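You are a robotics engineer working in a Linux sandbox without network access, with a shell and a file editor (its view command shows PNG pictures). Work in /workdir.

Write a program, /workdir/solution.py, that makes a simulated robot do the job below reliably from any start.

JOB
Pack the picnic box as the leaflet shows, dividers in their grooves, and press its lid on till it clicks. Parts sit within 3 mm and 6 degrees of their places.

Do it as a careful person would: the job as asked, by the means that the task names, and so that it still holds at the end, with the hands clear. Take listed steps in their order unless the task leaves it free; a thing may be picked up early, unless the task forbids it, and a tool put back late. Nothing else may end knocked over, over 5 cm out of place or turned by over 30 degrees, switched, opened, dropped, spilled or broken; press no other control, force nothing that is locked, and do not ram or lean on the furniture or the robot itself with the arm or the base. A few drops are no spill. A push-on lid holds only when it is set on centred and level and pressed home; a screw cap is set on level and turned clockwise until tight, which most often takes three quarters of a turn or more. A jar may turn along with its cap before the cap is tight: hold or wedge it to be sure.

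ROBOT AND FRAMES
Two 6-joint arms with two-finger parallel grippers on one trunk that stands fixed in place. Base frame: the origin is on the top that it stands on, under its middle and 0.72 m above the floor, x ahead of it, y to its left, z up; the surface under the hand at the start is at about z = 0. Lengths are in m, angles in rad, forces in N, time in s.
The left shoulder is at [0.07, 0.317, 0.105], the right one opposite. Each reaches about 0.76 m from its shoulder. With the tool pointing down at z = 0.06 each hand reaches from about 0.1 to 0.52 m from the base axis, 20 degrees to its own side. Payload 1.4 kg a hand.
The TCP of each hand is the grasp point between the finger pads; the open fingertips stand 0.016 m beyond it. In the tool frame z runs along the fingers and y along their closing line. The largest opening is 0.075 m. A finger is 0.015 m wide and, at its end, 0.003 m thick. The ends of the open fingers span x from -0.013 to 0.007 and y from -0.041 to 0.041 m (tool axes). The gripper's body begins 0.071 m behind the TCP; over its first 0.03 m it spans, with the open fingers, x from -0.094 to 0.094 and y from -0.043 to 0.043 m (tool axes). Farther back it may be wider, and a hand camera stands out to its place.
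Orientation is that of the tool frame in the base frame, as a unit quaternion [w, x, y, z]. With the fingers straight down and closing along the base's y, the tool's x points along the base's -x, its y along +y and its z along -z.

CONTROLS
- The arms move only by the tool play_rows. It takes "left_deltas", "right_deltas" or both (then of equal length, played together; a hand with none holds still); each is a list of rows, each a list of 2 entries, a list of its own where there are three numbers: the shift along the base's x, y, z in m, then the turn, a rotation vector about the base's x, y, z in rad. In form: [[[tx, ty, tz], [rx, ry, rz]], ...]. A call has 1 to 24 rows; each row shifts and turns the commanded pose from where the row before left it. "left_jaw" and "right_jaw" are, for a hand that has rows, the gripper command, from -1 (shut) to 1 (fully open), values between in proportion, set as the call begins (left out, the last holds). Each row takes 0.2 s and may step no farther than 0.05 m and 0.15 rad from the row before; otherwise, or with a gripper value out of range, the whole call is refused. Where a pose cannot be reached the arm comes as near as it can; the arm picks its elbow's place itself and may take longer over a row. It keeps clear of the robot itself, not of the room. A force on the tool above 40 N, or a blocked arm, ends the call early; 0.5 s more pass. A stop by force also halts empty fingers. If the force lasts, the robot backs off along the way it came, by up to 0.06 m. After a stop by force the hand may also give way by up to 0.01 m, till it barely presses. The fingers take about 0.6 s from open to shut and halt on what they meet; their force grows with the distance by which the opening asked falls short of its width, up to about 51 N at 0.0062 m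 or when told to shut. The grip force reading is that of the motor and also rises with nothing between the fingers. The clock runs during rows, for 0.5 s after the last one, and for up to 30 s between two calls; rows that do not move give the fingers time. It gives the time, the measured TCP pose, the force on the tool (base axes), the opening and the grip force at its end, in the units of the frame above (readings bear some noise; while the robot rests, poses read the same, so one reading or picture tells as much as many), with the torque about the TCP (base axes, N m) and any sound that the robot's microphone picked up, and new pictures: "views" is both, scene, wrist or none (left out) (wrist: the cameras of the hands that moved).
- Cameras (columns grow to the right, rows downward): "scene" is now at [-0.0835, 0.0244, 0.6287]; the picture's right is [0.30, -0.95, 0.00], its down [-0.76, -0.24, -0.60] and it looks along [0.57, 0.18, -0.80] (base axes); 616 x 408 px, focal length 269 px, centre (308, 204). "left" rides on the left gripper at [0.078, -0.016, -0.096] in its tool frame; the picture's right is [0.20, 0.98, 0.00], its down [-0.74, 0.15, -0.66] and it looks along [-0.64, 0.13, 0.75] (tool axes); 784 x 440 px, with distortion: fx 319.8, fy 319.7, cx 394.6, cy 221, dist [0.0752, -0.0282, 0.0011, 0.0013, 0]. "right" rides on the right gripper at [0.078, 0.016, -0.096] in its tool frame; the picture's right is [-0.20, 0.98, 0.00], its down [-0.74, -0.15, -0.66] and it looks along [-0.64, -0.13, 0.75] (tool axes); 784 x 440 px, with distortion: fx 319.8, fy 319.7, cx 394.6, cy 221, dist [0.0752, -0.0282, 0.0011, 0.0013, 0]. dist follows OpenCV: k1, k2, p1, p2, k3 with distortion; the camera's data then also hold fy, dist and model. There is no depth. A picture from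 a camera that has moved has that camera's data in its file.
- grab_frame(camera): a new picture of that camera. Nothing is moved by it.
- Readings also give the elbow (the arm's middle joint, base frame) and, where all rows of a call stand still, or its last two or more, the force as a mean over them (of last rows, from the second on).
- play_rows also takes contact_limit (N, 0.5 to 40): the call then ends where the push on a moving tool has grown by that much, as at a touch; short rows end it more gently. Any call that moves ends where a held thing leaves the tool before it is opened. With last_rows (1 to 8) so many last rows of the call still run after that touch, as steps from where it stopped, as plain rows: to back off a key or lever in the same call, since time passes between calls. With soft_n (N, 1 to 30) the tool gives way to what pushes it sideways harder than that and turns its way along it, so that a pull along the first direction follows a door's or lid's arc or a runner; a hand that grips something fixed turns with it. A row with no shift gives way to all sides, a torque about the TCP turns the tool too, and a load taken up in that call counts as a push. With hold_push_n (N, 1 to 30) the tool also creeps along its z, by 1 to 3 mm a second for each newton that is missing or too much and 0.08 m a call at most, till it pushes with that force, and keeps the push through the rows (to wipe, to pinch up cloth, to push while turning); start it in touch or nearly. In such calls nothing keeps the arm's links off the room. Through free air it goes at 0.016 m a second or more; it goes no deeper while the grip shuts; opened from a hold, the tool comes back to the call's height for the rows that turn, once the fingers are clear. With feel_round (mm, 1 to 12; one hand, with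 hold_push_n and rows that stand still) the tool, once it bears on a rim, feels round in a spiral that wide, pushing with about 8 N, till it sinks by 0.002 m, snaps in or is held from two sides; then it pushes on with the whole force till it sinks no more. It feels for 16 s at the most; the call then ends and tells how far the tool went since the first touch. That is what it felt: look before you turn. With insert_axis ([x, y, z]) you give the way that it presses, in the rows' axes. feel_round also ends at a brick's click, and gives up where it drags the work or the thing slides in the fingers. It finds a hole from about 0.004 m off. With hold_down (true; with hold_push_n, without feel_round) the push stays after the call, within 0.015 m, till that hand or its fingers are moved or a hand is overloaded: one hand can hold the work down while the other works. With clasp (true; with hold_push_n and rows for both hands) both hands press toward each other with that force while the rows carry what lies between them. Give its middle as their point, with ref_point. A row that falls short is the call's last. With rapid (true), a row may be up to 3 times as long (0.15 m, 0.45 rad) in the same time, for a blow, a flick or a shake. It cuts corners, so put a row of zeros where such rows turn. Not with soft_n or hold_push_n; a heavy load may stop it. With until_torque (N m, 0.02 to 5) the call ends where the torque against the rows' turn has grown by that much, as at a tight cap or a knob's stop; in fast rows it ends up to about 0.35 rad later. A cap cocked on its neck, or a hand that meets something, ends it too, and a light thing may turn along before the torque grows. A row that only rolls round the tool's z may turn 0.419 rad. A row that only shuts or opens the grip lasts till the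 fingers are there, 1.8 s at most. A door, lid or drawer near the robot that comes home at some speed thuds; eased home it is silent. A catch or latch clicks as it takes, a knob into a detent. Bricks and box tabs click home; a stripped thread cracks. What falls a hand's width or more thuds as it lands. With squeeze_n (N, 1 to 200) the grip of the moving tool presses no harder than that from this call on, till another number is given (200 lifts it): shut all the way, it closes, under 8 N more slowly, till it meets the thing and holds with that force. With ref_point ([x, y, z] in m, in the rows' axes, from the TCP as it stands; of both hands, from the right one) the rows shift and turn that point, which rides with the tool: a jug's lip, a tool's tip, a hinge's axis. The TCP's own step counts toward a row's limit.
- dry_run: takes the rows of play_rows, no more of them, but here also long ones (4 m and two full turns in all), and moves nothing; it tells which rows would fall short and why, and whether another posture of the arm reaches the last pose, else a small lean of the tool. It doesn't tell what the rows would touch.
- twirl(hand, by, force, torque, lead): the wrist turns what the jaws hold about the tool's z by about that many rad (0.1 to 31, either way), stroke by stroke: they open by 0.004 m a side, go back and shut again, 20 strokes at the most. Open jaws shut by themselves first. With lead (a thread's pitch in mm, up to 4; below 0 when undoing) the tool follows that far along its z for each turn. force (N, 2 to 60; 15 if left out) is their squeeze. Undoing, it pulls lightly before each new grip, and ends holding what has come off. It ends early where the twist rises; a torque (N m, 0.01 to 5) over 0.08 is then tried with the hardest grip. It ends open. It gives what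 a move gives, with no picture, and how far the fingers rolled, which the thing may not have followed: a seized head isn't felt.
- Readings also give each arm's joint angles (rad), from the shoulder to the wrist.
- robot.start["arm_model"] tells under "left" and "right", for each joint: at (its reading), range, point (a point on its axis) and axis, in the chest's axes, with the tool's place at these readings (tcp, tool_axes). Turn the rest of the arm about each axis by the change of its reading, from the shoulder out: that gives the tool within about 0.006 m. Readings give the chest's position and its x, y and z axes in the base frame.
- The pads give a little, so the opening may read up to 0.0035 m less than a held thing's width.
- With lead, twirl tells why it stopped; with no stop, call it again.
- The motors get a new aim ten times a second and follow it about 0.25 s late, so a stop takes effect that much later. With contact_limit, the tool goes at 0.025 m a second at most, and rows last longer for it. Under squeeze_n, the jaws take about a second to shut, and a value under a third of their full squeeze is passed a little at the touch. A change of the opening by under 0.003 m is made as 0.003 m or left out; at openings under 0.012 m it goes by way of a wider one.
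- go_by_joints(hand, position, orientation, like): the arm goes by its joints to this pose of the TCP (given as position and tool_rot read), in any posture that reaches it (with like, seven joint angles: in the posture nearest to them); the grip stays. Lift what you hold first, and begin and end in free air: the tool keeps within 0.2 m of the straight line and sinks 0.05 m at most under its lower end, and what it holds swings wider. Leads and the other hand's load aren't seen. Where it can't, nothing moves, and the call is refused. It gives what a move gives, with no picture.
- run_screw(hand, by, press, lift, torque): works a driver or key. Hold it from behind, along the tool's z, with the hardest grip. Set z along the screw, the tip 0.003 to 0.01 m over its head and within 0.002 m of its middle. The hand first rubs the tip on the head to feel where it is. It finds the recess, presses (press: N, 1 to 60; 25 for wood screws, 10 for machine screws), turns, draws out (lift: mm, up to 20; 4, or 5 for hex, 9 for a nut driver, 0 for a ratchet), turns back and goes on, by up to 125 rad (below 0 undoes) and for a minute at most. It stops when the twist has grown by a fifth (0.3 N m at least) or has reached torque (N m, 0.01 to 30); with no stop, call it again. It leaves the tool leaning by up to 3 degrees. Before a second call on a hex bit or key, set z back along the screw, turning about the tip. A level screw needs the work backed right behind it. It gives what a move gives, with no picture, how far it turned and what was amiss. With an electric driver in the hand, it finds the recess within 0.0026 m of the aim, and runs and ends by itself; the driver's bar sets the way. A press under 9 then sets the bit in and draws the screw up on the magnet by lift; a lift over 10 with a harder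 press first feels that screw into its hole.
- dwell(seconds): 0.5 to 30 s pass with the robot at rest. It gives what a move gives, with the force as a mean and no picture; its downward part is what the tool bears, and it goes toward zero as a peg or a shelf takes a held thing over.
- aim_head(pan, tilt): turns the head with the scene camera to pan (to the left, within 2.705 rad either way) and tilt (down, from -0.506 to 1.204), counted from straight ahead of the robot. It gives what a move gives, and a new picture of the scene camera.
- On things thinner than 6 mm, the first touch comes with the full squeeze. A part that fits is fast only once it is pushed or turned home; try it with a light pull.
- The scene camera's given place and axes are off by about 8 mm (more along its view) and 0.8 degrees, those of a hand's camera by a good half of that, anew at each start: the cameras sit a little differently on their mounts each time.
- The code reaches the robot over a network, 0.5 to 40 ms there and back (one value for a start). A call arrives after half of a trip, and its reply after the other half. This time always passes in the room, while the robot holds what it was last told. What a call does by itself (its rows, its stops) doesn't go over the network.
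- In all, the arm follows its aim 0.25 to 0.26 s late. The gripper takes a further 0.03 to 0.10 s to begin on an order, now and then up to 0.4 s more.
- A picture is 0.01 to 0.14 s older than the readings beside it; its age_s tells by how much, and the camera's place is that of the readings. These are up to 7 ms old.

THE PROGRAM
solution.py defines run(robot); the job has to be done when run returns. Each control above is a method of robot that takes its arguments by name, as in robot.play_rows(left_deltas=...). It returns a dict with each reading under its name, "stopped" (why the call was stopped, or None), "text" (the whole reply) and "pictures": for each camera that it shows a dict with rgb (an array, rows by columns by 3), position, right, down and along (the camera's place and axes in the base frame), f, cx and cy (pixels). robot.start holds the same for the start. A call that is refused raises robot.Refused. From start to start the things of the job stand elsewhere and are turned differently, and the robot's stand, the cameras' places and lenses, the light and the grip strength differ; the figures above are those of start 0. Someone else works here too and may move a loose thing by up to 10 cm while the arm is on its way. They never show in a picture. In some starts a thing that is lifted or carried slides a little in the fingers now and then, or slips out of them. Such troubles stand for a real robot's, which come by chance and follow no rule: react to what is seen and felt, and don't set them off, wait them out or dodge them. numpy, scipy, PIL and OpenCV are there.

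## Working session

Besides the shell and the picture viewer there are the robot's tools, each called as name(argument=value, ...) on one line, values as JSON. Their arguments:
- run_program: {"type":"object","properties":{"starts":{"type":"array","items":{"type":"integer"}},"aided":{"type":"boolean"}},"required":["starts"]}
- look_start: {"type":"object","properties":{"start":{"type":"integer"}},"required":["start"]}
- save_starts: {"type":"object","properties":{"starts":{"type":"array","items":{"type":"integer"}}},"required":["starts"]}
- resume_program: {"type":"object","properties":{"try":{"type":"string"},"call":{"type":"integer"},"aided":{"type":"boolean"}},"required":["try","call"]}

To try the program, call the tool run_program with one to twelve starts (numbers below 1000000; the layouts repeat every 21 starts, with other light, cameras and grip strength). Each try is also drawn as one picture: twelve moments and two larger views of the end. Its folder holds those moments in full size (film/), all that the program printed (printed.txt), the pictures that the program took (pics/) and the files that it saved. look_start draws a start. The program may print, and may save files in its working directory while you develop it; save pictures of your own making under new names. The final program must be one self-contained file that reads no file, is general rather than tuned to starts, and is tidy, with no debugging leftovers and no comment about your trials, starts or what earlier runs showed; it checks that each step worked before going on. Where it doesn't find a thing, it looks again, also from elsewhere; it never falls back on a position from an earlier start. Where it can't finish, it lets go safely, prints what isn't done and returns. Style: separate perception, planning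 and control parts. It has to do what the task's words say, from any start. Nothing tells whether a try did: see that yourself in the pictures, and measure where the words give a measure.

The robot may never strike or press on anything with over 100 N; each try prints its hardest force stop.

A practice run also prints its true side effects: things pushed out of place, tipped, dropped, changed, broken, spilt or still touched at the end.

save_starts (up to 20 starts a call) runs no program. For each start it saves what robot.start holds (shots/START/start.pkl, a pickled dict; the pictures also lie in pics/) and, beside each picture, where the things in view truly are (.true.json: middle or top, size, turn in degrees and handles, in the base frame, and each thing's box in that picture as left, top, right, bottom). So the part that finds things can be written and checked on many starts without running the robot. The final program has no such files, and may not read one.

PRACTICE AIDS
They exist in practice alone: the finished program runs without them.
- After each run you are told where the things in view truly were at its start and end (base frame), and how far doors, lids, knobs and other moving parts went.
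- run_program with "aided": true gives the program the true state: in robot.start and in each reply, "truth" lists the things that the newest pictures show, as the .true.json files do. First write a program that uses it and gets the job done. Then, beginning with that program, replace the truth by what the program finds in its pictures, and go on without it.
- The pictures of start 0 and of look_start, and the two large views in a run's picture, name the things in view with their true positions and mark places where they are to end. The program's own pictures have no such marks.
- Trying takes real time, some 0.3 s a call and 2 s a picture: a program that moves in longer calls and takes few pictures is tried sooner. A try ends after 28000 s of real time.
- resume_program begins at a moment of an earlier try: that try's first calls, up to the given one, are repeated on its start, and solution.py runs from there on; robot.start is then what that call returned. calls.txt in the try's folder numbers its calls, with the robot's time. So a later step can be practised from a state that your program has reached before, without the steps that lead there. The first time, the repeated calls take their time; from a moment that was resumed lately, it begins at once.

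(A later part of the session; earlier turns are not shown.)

```bash
cd /workdir; ls; wc -l src/*; cat src/a_geom.py src/b_parts.py
```

```text
__pycache__
ba0.py
build.py
col.py
dev.py
fing.py
fit0.py
lag.py
main.py
mont.py
pics
rect.py
runs
shots
solution.py
src
start0
sub.py
t_fing.py
t_fing2.py
t_log.py
t_plan.py
t_scene.py
tune.py
v
viz.py
zoom.py
   87 src/a_geom.py
  212 src/b_parts.py
  232 src/c_image.py
  432 src/d_scene.py
  237 src/e_plan.py
 1200 total
"""Pack the picnic box as its leaflet shows and press the lid on.

The file has five parts: geometry, the catalogue of parts, perception, planning and control.
Poses are 4 x 4 matrices, twists are (shift, turn), and lengths are in metres.
"""
import itertools
from dataclasses import dataclass

import cv2
import numpy as np
from scipy.spatial import ConvexHull
from scipy.spatial.transform import Rotation

MM = 1e-3
DEG = np.pi / 180
PRINT = False  #DEV


# ======================================================================================
# Geometry
# ======================================================================================

def norm(v):
    return np.sqrt((v * v).sum(-1))


def frame(rotation=np.eye(3), position=(0, 0, 0)):
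    pose = np.eye(4)
    pose[:3, :3], pose[:3, 3] = rotation, position
    return pose


def shift(x=0.0, y=0.0, z=0.0):
    return frame(position=(x, y, z))


def turn(axis, angle):
    """Turn about the axis 0, 1 or 2; an array of angles gives an array of poses."""
    i, j = (axis + 1) % 3, (axis + 2) % 3
    pose = np.tile(np.eye(4), np.shape(angle) + (1, 1))
    pose[..., i, i] = pose[..., j, j] = np.cos(angle)
    pose[..., j, i], pose[..., i, j] = np.sin(angle), -np.sin(angle)
    return pose


def inverse(pose):
    return np.linalg.inv(pose)


def carry(pose, points):
    return points @ np.swapaxes(pose[..., :3, :3], -1, -2) + pose[..., None, :3, 3]


def rotvec(rotation):
    return Rotation.from_matrix(rotation).as_rotvec()


def twisted(twist):
    return frame(cv2.Rodrigues(np.array(twist[3:], float))[0], twist[:3])


def twist_of(pose):
    return np.r_[pose[:3, 3], rotvec(pose[:3, :3])]


def step_between(start, end):
    """Shift and turn, in the outer axes, that lead from one pose to the other."""
    return np.r_[end[:3, 3] - start[:3, 3], rotvec(end[:3, :3] @ start[:3, :3].T)]


def stepped(pose, step):
    return frame(twisted(step)[:3, :3] @ pose[:3, :3], pose[:3, 3] + step[:3])


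def adjoint(pose):
    rotation = pose[:3, :3]
    out = np.zeros((6, 6))
    out[:3, :3] = out[3:, 3:] = rotation
    out[:3, 3:] = np.cross(pose[:3, 3], rotation.T).T
    return out


def spread(shifts, turns):
    """Standard deviations of a twist, given in millimetres and degrees."""
    return np.r_[np.ones(3) * shifts * MM, np.ones(3) * turns * DEG]


# ======================================================================================
# Catalogue: the robot's build, the parts, and the plan on the leaflet
# ======================================================================================

class Solid:
    """A convex piece, stacked from rounded rectangles (z, half x, half y, corner[, x, y]) in mm."""

    def __init__(self, paint, layers, wall=0.0, at=(0, 0), capped=False):
        self.paint, self.wall, self.capped = paint, wall * MM, capped
        self.layers = np.array([(*row, *at)[:6] for row in layers], float) * MM
        angle = np.concatenate([np.linspace(k, k + 1, 9) for k in range(4)]) * np.pi / 2
        side = np.repeat([(1, 1), (-1, 1), (-1, -1), (1, -1)], 9, axis=0)
        ring = np.c_[np.cos(angle), np.sin(angle)]
        points = np.vstack([np.c_[side * (hx - r, hy - r) + ring * r + (x, y), np.full(36, z)]
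                            for z, hx, hy, r, x, y in self.layers])
        hull = ConvexHull(points)
        self.points = points[hull.vertices]
        self.planes = np.unique(hull.equations.round(6), axis=0)
        self.low, self.high = points.min(0), points.max(0)
        self.centre, self.radius = (self.low + self.high) / 2, norm(self.high - self.low) / 2

    def distance(self, points):
        """Signed distance of points from the surface."""
        z = points[..., 2]
        hx, hy, r, x, y = (np.interp(z, self.layers[:, 0], c) for c in self.layers.T[1:])
        side = _corner_distance(abs(points[..., 0] - x) - hx + r, abs(points[..., 1] - y) - hy + r) - r
        if self.wall:
            side = abs(side + self.wall / 2) - self.wall / 2
        return _corner_distance(side, np.maximum(z - self.high[2], self.low[2] - z))

    def blocks(self, eye, points, margin):
        """Which sight lines from the eye to the points pass through this piece."""
        room = margin - self.planes[:, :3] @ eye - self.planes[:, 3]
        rate = (points - eye) @ self.planes[:, :3].T
        with np.errstate(divide="ignore", invalid="ignore"):
            reach = room / rate
        enter = np.where(rate < 0, reach, 0).max(1)
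        hit = enter < np.where(rate > 0, reach, 1).min(1).clip(max=1)
        if self.wall:
            entry = eye + (points - eye) * enter[:, None]
            hit &= self.distance(entry) < 2 * margin + 0.5 * MM
        return hit


def _corner_distance(a, b):
    return np.hypot(a.clip(0), b.clip(0)) + np.maximum(a, b).clip(max=0)


def block(paint, hx, hy, low, high, corner=0.0, edge=0.0, **more):
    """A box or cylinder whose top and bottom edges are rounded by edge."""
    arc = [(edge * (1 - np.cos(a)), edge * (1 - np.sin(a))) for a in np.linspace(0, np.pi / 2, 4 if edge else 1)]
    rows = [(low + up, cut) for up, cut in arc] + [(high - up, cut) for up, cut in arc[::-1]]
    return Solid(paint, [(z, hx - cut, hy - cut, max(corner - cut, 0)) for z, cut in rows], **more)


def lathe(paint, profile, **more):
    return Solid(paint, [(z, r, r, r) for z, r in profile], **more)


@dataclass(eq=False)
class Kind:
    """A sort of thing. Its origin is the middle of its foot; a flat one is held across its y axis."""
    name: str
    solids: list
    is_round: bool = False
    topples: tuple = ()     # angles about its y axis at which it can also rest
    bites: tuple = ()       # heights in mm at which the pads may take it, the best first
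    squeeze: float = 4.0    # grip force in N

    def __post_init__(self):
        self.points = np.vstack([s.points for s in self.solids])
        self.half = self.points.max(0)[:2]
        self.height = self.points[:, 2].max()
        self.middle = np.array([0, 0, self.height / 2])
        self.radius = norm(self.points - self.middle).max()
        self.small = self.radius < 35 * MM


def divider(name, paint, half):
    layers = [(0, half, 1.4, 0), (21.2, half, 1.4, 0), (34, half - 11.9, 1.4, 0)]
    return Kind(name, [Solid(paint, layers)], bites=(22, 26), squeeze=40)


def cup(name, paint):
    return Kind(name, [lathe(paint, [(0, 18), (22.3, 23.4)], wall=1.5)], True, bites=(14, 18))


def cake(name, paint):
    profile = [(0, 12.5), (1, 13.4), (5, 14.3), (12, 14.9), (20, 14.6), (25, 14), (28, 12.6), (30, 10.2), (31, 4)]
    return Kind(name, [lathe(paint, profile)], True, (90,), (17, 22, 24, 26))


def lid_rim():
    """Four bars, each the hull of the skirt that goes over the box and the flange that rests on it."""
    section = [(0, 0, 1.5), (6, 0, 5.6), (8.2, 0, 5.6), (9, 1.2, 5.6)]
    bars = []
    for side in (-1, 1):
        bars.append(Solid("rim", [(z, 96.7, (b - a) / 2, 0, 0, side * (72.7 - (a + b) / 2)) for z, a, b in section]))
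        bars.append(Solid("rim", [(z, (b - a) / 2, 70.9, 0, side * (98.9 - (a + b) / 2), 0) for z, a, b in section]))
    return bars


# Pieces painted "plain" hide what lies behind them but are not fitted; "clear" ones are only obstacles.
MAT = Kind("mat", [block("mat", 400, 150, 0, 6)])
LEAFLET = Kind("leaflet", [block("paper", 209, 1, 0, 297)])
RACK = Kind("rack", [block("plain", 102, 42, 0, 12)])
CLOTH = Kind("cloth", [block("clear", 65, 65, 0, 45, 65, 20)], True)
RIBS = [(89.6, 19, 2.4, 4.5), (-89.6, 19, 2.4, 4.5), (16, 12.2, 4.5, 2.8), (16, -63.5, 4.5, 2.5)]
BOX = Kind("box", [block("yellow", 95, 69, 0, 26, 5, 1, wall=3), block("clear", 92, 66, 0, 3)]
           + [block("clear", hx, hy, 3, 25, at=(x, y)) for x, y, hx, hy in RIBS])
LID = Kind("lid", [block("yellow", 25, 8, 30.8, 49, 3.2, 3.2), *lid_rim(), block("clear", 96, 70, 9, 31)],
           bites=(40, 43), squeeze=45)
LONG_DIVIDER, SHORT_DIVIDER = divider("long divider", "green", 91.5), divider("short divider", "orange", 41)
ROLL = Kind("roll", [block("dark", 17.9, 17.9, 0, 30, 17.9, 0.4, capped=True), lathe("rice", [(29.9, 16.9), (30, 16.9)])],
            True, (90,), (17, 21, 23, 25))
BLUE_CUP, RED_CUP = cup("blue cup", "blue"), cup("red cup", "red")
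PINK_CAKE, GREEN_CAKE = cake("pink cake", "pink"), cake("green cake", "lime")
OMELETTE = Kind("omelette", [block("yellow", 9.55, 21.1, 0, 29, 5, 4.8)], False, (90,), (16, 20, 23))
BOTTLE = Kind("bottle", [lathe("dark", [(0, 9.2), (1.1, 10.3), (26, 10.3), (28, 8)]),
                         lathe("red", [(28, 6.9), (38, 6.9), (39, 6)])], True, (90,), (18, 22), 10)
TRUNK = lathe("clear", [(0, 55), (25, 55), (26, 35), (600, 35)])
FOOT = block("clear", 55, 55, 0, 140, 55)
FLOOR, CUP_FLOOR = 3 * MM, 1.5 * MM
DIVIDERS = (LONG_DIVIDER, SHORT_DIVIDER)
RACK_FLOOR = 9 * MM

# The leaflet, in its order: (part, place along and across the box in mm, turn in degrees).
PLAN = [(LONG_DIVIDER, 0, 19, 0), (SHORT_DIVIDER, 16, -24.5, 90),
        (ROLL, -63, 43.5, 0), (ROLL, -21, 43.5, 0), (ROLL, 21, 43.5, 0), (ROLL, 63, 43.5, 0),
        (BLUE_CUP, -64, -25, 0), (RED_CUP, -13, -25, 0), (PINK_CAKE, -64, -25, 0), (GREEN_CAKE, -13, -25, 0),
        (OMELETTE, 32.3, -25, 0), (OMELETTE, 54.2, -25, 0), (BOTTLE, 79.5, -25, 0)]

# A finger's section along the tool's z, in mm: (z, back x, front x, inner y, outer y).
FINGER = np.array([(-55, -92, 10, 3.2, 30), (-47, -64, 7, 3.3, 23), (-32.4, -48, 5.7, 2.1, 16.9),
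                   (-11.5, -29, 5.7, 0.7, 8), (2, -16.5, 5.7, -0.1, 5.5), (15.8, -3.2, 5.7, -0.1, 2.8)])
PALM = block("plain", 54, 68, -95, -53, at=(-41, 0))
OPEN = 75 * MM


def finger_solids(width):
    solids = []
    for side in (-1, 1):
        rows = [(z, (front - back) / 2, (outer - inner) / 2, 0, (front + back) / 2,
                 side * (outer + inner + width / MM) / 2) for z, back, front, inner, outer in FINGER]
        solids += [Solid("grey" if low[0] > -40 else "plain", (low, high)) for low, high in zip(rows, rows[1:])]
    return solids + [PALM]


# Hue in degrees, saturation (below 0 for cool hues) and value, as (none, full, full, none) bounds.
PAINTS = {
    "mat": (None, (-0.6, -0.45, 0.2, 0.33), (0.15, 0.25, 0.85, 1.0)),
    "paper": (None, (-0.3, -0.2, 0.25, 0.38), (0.4, 0.55, 2, 3)),
    "rice": (None, (-0.3, -0.2, 0.36, 0.5), (0.35, 0.5, 2, 3)),
    "grey": (None, (-0.6, -0.4, 0.5, 1.0), (-1, 0, 0.33, 0.48)),
    "dark": (None, None, (-1, 0, 0.2, 0.32)),
    "yellow": ((31, 37, 58, 66), (0.5, 0.68, 2, 3), (0.12, 0.22, 2, 3)),
    "rim": ((25, 33, 60, 75), (0.12, 0.5, 2, 3), (0.2, 0.32, 2, 3)),
    "orange": ((12, 18, 29, 34), (0.62, 0.76, 2, 3), (0.15, 0.28, 2, 3)),
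    "red": ((-20, -10, 12, 19), (0.5, 0.64, 2, 3), (0.1, 0.2, 2, 3)),
    "pink": ((-30, -15, 14, 23), (0.15, 0.25, 0.56, 0.68), (0.3, 0.45, 2, 3)),
    "lime": ((55, 63, 90, 105), (0.25, 0.38, 0.8, 0.95), (0.18, 0.3, 2, 3)),
    "green": ((58, 68, 125, 140), (0.35, 0.52, 2, 3), (0.06, 0.12, 0.65, 0.85)),
    "teal": ((140, 150, 180, 190), (-3, -2, -0.45, -0.3), (0.08, 0.15, 0.7, 0.9)),
    "blue": ((180, 195, 235, 250), (-3, -2, -0.28, -0.15), (0.05, 0.1, 0.55, 0.7)),
}
MAT_COLOUR = np.array([150.0, 160.0, 160.0])
HANDS = ("left", "right")
DOWN = frame(np.diag([-1.0, 1.0, -1.0]))


class Linkage:
    """The kinematics of one arm; all methods also take stacks of poses or joint angles."""

    AXES = (2, 1, 1, 1, 0, 2)
    LOW = np.array([-2.5, -1.535, 0.45, -1.535, -1.535, -2.059])
    HIGH = np.array([2.5, 2.059, 3.054, 1.535, 1.535, 2.059])
    SHOULDER, UPPER, FORE, BEND, WRIST = (0.02, 0, 0.105), 0.264, 0.2522, 0.24, 0.074
    TOOL = DOWN @ shift(0.0446, 0, 0.166)

    def __init__(self, model):
        self.base = np.r_[model["point"][0][:2], 0.0]

    def links(self, joints):
        angles = np.moveaxis(joints - (0, 0, self.BEND, np.pi - self.BEND, 0, 0), -1, 0)
        offsets = (self.base, self.SHOULDER, (0, 0, self.UPPER), (0, 0, self.FORE), (0, 0, -self.WRIST), (0, 0, 0))
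        moves = [shift(*offset) @ turn(axis, angle) for offset, axis, angle in zip(offsets, self.AXES, angles)]
        return list(itertools.accumulate(moves, np.matmul))

    def tool(self, joints):
        return self.links(joints)[-1] @ self.TOOL

    def joints(self, pose):
        wrist = pose @ inverse(self.TOOL)
        x, y, z = np.moveaxis(wrist[..., :3, 3] - self.base, -1, 0)
        swing = np.arctan2(y, x)
        rest = turn(2, -swing) @ wrist
        pitch = np.arctan2(rest[..., 0, 2], rest[..., 2, 2])
        out = np.hypot(x, y) + self.WRIST * np.sin(pitch) - self.SHOULDER[0]
        up = z + self.WRIST * np.cos(pitch) - self.SHOULDER[2]
        cosine = (out ** 2 + up ** 2 - self.UPPER ** 2 - self.FORE ** 2) / (2 * self.UPPER * self.FORE)
        bend = np.arccos(np.clip(cosine, -1, 1))
        lean = np.arctan2(out, up) - np.arctan2(self.FORE * np.sin(bend), self.UPPER + self.FORE * np.cos(bend))
        elbow = bend + self.BEND
        return np.stack([swing, lean, elbow, np.pi + pitch - lean - elbow, -np.arcsin(rest[..., 1, 2].clip(-1, 1)),
                         np.arctan2(rest[..., 1, 0], rest[..., 1, 1])], -1)

    def slack(self, pose):
        """The least distance of a joint from its limit at this pose; below 0 when out of reach."""
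        joints = self.joints(pose)
        return np.minimum(joints - self.LOW, self.HIGH - joints).min(-1)
```

```bash
cd /workdir; cat src/c_image.py
```

```text
# ======================================================================================
# Perception: pictures and outlines
# ======================================================================================

class Picture:
    """A white-balanced picture with its lens."""

    def __init__(self, data, gain):
        self.raw = data["rgb"]
        self.rgb = self.raw.astype("f4") * gain.astype("f4")
        self.focal = np.array([data["f"], data.get("fy", data["f"])])
        self.centre = np.array([data["cx"], data["cy"]])
        self.dist = np.array(data.get("dist", np.zeros(5)), float)
        self.size = np.array(self.raw.shape[1::-1])
        smooth = cv2.GaussianBlur(self.rgb, (3, 3), 0.6) / 255
        hue, saturation, value = cv2.split(cv2.cvtColor(smooth, cv2.COLOR_RGB2HSV))
        hue[hue > 300] -= 360
        saturation[hue > 140] *= -1
        self.hsv = hue, saturation, value
        self.field = 1.15 * (self.rays(np.array([(0, 0), self.size]))[:, :2] ** 2).sum(1).max()
        self._paints = {}

    def paint(self, name):
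        """How well each pixel matches the paint, from 0 to 1."""
        if name not in self._paints:
            match = np.ones(self.raw.shape[:2], "f4")
            for channel, bounds in zip(self.hsv, PAINTS[name]):
                if bounds:
                    a, b, c, d = bounds
                    match *= np.minimum((channel - a) / (b - a), (d - channel) / (d - c)).clip(0, 1)
            self._paints[name] = match
        return self._paints[name]

    def pixels(self, points):
        """Pixels of points given in the camera's frame."""
        xy = points[..., :2] / points[..., 2:].clip(1e-4)
        x, y = xy[..., 0], xy[..., 1]
        k1, k2, p1, p2, k3 = self.dist
        r2 = np.minimum(x * x + y * y, self.field)
        tangential = np.stack([2 * p1 * x * y + p2 * (r2 + 2 * x * x), p1 * (r2 + 2 * y * y) + 2 * p2 * x * y], -1)
        radial = 1 + r2 * (k1 + r2 * (k2 + r2 * k3))
        return (xy * radial[..., None] + tangential * (r2 < self.field)[..., None]) * self.focal + self.centre

    def rays(self, pixels):
        flat = ((pixels - self.centre) / self.focal).reshape(-1, 1, 2).astype(float)
        xy = cv2.undistortPoints(flat, np.eye(3), self.dist).reshape(-1, 2)
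        return np.c_[xy, np.ones(len(xy))]

    def shows(self, pixels, border=4):
        return ((pixels > border) & (pixels < self.size - 1 - border)).all(-1)


def probe(image, pixels):
    pixels = pixels.astype("f4")
    return cv2.remap(image, pixels[..., 0], pixels[..., 1], cv2.INTER_LINEAR, borderMode=cv2.BORDER_REPLICATE)


def in_front(points, near=0.02):
    """The corners of a convex piece, cut off just before the camera."""
    ahead = points[:, 2] > near
    if ahead.all() or not ahead.any():
        return points[ahead]
    a, b = points[ahead][:, None], points[~ahead][None]
    cuts = a + (b - a) * (a[..., 2:] - near) / (a[..., 2:] - b[..., 2:])
    return np.vstack([points[ahead], cuts.reshape(-1, 3)])


def silhouette(picture, solid, pose, spacing):
    """Points on a piece's outline (camera frame) and their outward normals in the picture."""
    corners = in_front(carry(pose, solid.points))
    if len(corners) < 3:
        return np.zeros((0, 3)), np.zeros((0, 2))
    flat = corners[:, :2] / corners[:, 2:]
    ring = cv2.convexHull(flat.astype("f4"), returnPoints=False).ravel()
    ring = np.r_[ring, ring[0]]
    length = np.r_[0, np.cumsum(norm(np.diff(flat[ring], axis=0)))] * picture.focal[0]
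    along = np.arange(0.3, length[-1], np.clip(length[-1] / 40, 1, spacing))
    i = np.searchsorted(length, along, "right") - 1
    a, b = corners[ring[i]], corners[ring[i + 1]]
    t = ((along - length[i]) / (length[i + 1] - length[i]))[:, None]
    t = t / b[:, 2:] / ((1 - t) / a[:, 2:] + t / b[:, 2:])
    points = a + (b - a) * t
    pixels = picture.pixels(points)
    tangent = picture.pixels(points + (b - a) * 1e-3) - pixels
    normals = tangent[:, ::-1] * (1, -1) / norm(tangent)[:, None].clip(1e-12)
    keep = picture.shows(pixels)
    return points[keep], normals[keep]


def hidden(points, others, margin):
    """Which points (camera frame) lie behind one of the (solid, pose) pairs."""
    covered = np.zeros(len(points), bool)
    if not others or not len(points):
        return covered
    poses = np.array([pose for _, pose in others])
    centres = carry(poses, np.array([solid.centre for solid, _ in others])[:, None])
    share = ((centres * points).sum(-1) / (points * points).sum(1)).clip(0, 1)
    near = norm(points * share[..., None] - centres) < np.array([[solid.radius + margin] for solid, _ in others])
    for i in np.flatnonzero(near.any(1)):
        back = inverse(poses[i])
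        covered[near[i]] |= others[i][0].blocks(back[:3, 3], carry(back, points[near[i]]), margin)
    return covered


class Outline:
    """The visible outline of a thing in a picture, as points fixed to the thing."""

    def __init__(self, picture, solids, pose, others, spacing=4.0):
        self.picture = picture
        found = []
        for solid in (s for s in solids if s.paint in PAINTS):
            points, normals = silhouette(picture, solid, pose, spacing)
            beside = points + np.c_[normals, np.zeros(len(points))] * points[:, 2:] * 2 / picture.focal[0]
            mates = [(s, pose) for s in solids if s is not solid and s.paint != "clear"]
            alike = [(s, p) for s, p in mates if s.paint in (solid.paint, "plain")]
            alike += [(s, p) for s, p in others if solid.paint == "dark" and s.paint in ("grey", "plain")]
            keep = ~hidden(points, mates, -0.3 * MM) & ~hidden(beside * 3, alike, 0.0)
            keep &= ~hidden(points * (1 - 4 * MM / norm(points))[:, None], others, 0.8 * MM)
            if solid.capped:
                keep &= carry(inverse(pose), points)[:, 2] < solid.high[2] - 1.5 * MM
            found.append((points[keep], normals[keep], np.full(keep.sum(), solid.paint)))
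        points, self.normals, self.paints = (np.concatenate(c) for c in zip(*found))
        self.points = carry(inverse(pose), points)
        self.pixels = picture.pixels(points)

    def __len__(self):
        return len(self.points)

    def paint_at(self, pixels):
        """The match of each point's own paint at pixels shaped (points, any, 2)."""
        match = np.zeros(pixels.shape[:2], "f4")
        for name in set(self.paints):
            rows = self.paints == name
            match[rows] = probe(self.picture.paint(name), pixels[rows])
        return match

    def contrast(self, offsets, gap):
        """How well the outline parts its paint from the rest when moved by each offset."""
        pixels, across = self.pixels[:, None] + offsets, self.normals[:, None] * gap
        return (self.paint_at(pixels - across) - self.paint_at(pixels + across)).mean(0)

    def slopes(self, pose):
        """How far each point moves outward, in pixels, per twist of the thing."""
        moves = np.concatenate([np.broadcast_to(np.eye(3)[:, None], (3, len(self), 3)),
                                np.cross(np.eye(3)[:, None], self.points)])
        moved = self.picture.pixels(carry(pose, self.points + 1e-5 * moves))
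        return ((moved - self.picture.pixels(carry(pose, self.points))) * self.normals).sum(-1).T / 1e-5

    def edges(self, reach):
        """The likeliest edge within reach pixels of each point: its pixel and its strength."""
        limit = np.ceil(reach.max()) + 2
        steps = np.arange(-limit, limit + 0.1, 0.5)
        lines = self.pixels[:, None] + self.normals[:, None] * steps[:, None]
        sideways = self.normals[:, None, ::-1] * (1, -1)
        colour = sum(probe(self.picture.rgb, lines + sideways * k) for k in (-1, 0, 1)) / 3
        match = self.paint_at(lines)
        change = colour[:, 2:] - colour[:, :-2]
        jump = norm(change)
        middle, steps = jump[:, 3:-3], steps[4:-4]
        peak = (middle >= jump[:, 2:-4]) & (middle > jump[:, 4:-2]) & self.picture.shows(lines[:, 4:-4], 2)
        inside = np.maximum(match[:, :-8], match[:, 2:-6])
        strength = peak * inside * (1 - 0.75 * match[:, 8:]) * (middle / 14).clip(0, 1)
        best = (strength * (1 - 0.7 * (steps / reach[:, None]) ** 2).clip(0)).argmax(1)
        rows, window = np.arange(len(self)), np.arange(-3, 4)
        near = change[rows[:, None], best[:, None] + 3 + window]
        weight = (near * near[:, 3:4]).sum(-1)
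        weight = (weight - 0.4 * weight[:, 3:4]).clip(0) + 1e-9
        offset = steps[best] + 0.5 * (weight * window).sum(1) / weight.sum(1)
        return self.pixels + self.normals * offset[:, None], strength[rows, best] * (abs(steps[best]) < reach)


@dataclass
class Match:
    """A thing's pose in the camera's frame, and what the edges alone say of its twist."""
    pose: np.ndarray
    information: np.ndarray
    pull: np.ndarray
    support: float      # share of the outline that lies on an edge
    contrast: float     # share of it that parts the thing's paint from the rest
    count: int


def slide_onto(picture, kind, pose, others, reach):
    """Move a pose across the picture to where its outline fits best; gives (pose, contrast)."""
    outline = Outline(picture, kind.solids, pose, others, spacing=8.0)
    if len(outline) < 8:
        return pose, 0.0
    offset = np.zeros(2)
    for pitch in (max(reach / 8, 1.0), max(reach / 24, 0.5)):
        span = np.arange(-reach, reach + 0.01, pitch)
        offsets = np.stack(np.meshgrid(span, span), -1).reshape(-1, 2)
        scores = outline.contrast(offset + offsets, max(1.2, 0.7 * pitch))
        best = np.argmax(scores * (1 - 0.1 * (norm(offsets) / reach) ** 2))
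        offset, reach = offset + offsets[best], pitch
    middle = carry(pose, outline.points).mean(0)
    ray = picture.rays(picture.pixels(middle) + offset)[0]
    return shift(*(ray * norm(middle) / norm(ray) - middle)) @ pose, scores[best]


def fit(picture, solids, expected, covariance, others, start=None, rounds=6):
    """Fit an outline to the edges in a picture, given a Gaussian belief about its pose."""
    pose = expected if start is None else start
    prior = np.zeros((7, 7))
    prior[:6, :6], prior[6, 6] = np.linalg.inv(covariance + 1e-12 * np.eye(6)), 1 / 0.25 ** 2
    widest, swell, match = 60.0 if start is None else 10.0, 0.0, None
    for _ in range(rounds):
        outline = Outline(picture, solids, pose, others)
        if len(outline) < 8:
            return None
        slopes = outline.slopes(pose)
        reach = (3 * np.sqrt(((slopes @ covariance) * slopes).sum(1)) + 1.5).clip(2.5, widest)
        edges, strength = outline.edges(reach)
        slopes = np.c_[slopes, np.ones(len(outline))]
        for scale in np.geomspace(reach.mean() / 2, max(reach.mean() / 8, 0.35), 5):
            miss = ((edges - picture.pixels(carry(pose, outline.points))) * outline.normals).sum(1) - swell
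            weight = strength / (1 + (miss / scale) ** 2 / 2) ** 2 / (0.3 + scale) ** 2
            information, pull = slopes.T @ (slopes * weight[:, None]), slopes.T @ (weight * miss)
            away = np.r_[twist_of(inverse(expected) @ pose), swell]
            step = np.linalg.solve(information + prior, pull - prior @ away)
            pose, swell = pose @ twisted(step[:6]), swell + step[6]
        pull += information @ away
        share = information[:6, 6] / (information[6, 6] + prior[6, 6])
        match = Match(pose, information[:6, :6] - np.outer(share, information[6, :6]), pull[:6] - share * pull[6],
                      np.mean((abs(miss) < 1.0) & (strength > 0.1)), outline.contrast(np.zeros((1, 2)), 1.5)[0],
                      len(outline))
        match.dbg = outline, edges, strength, miss, swell  #DEV
        if reach.max() <= 2.5 and abs(slopes @ step).max() < 0.15:
            break
        widest = max(2.5, min(widest, reach.max()) / 2.2)
    return match
```

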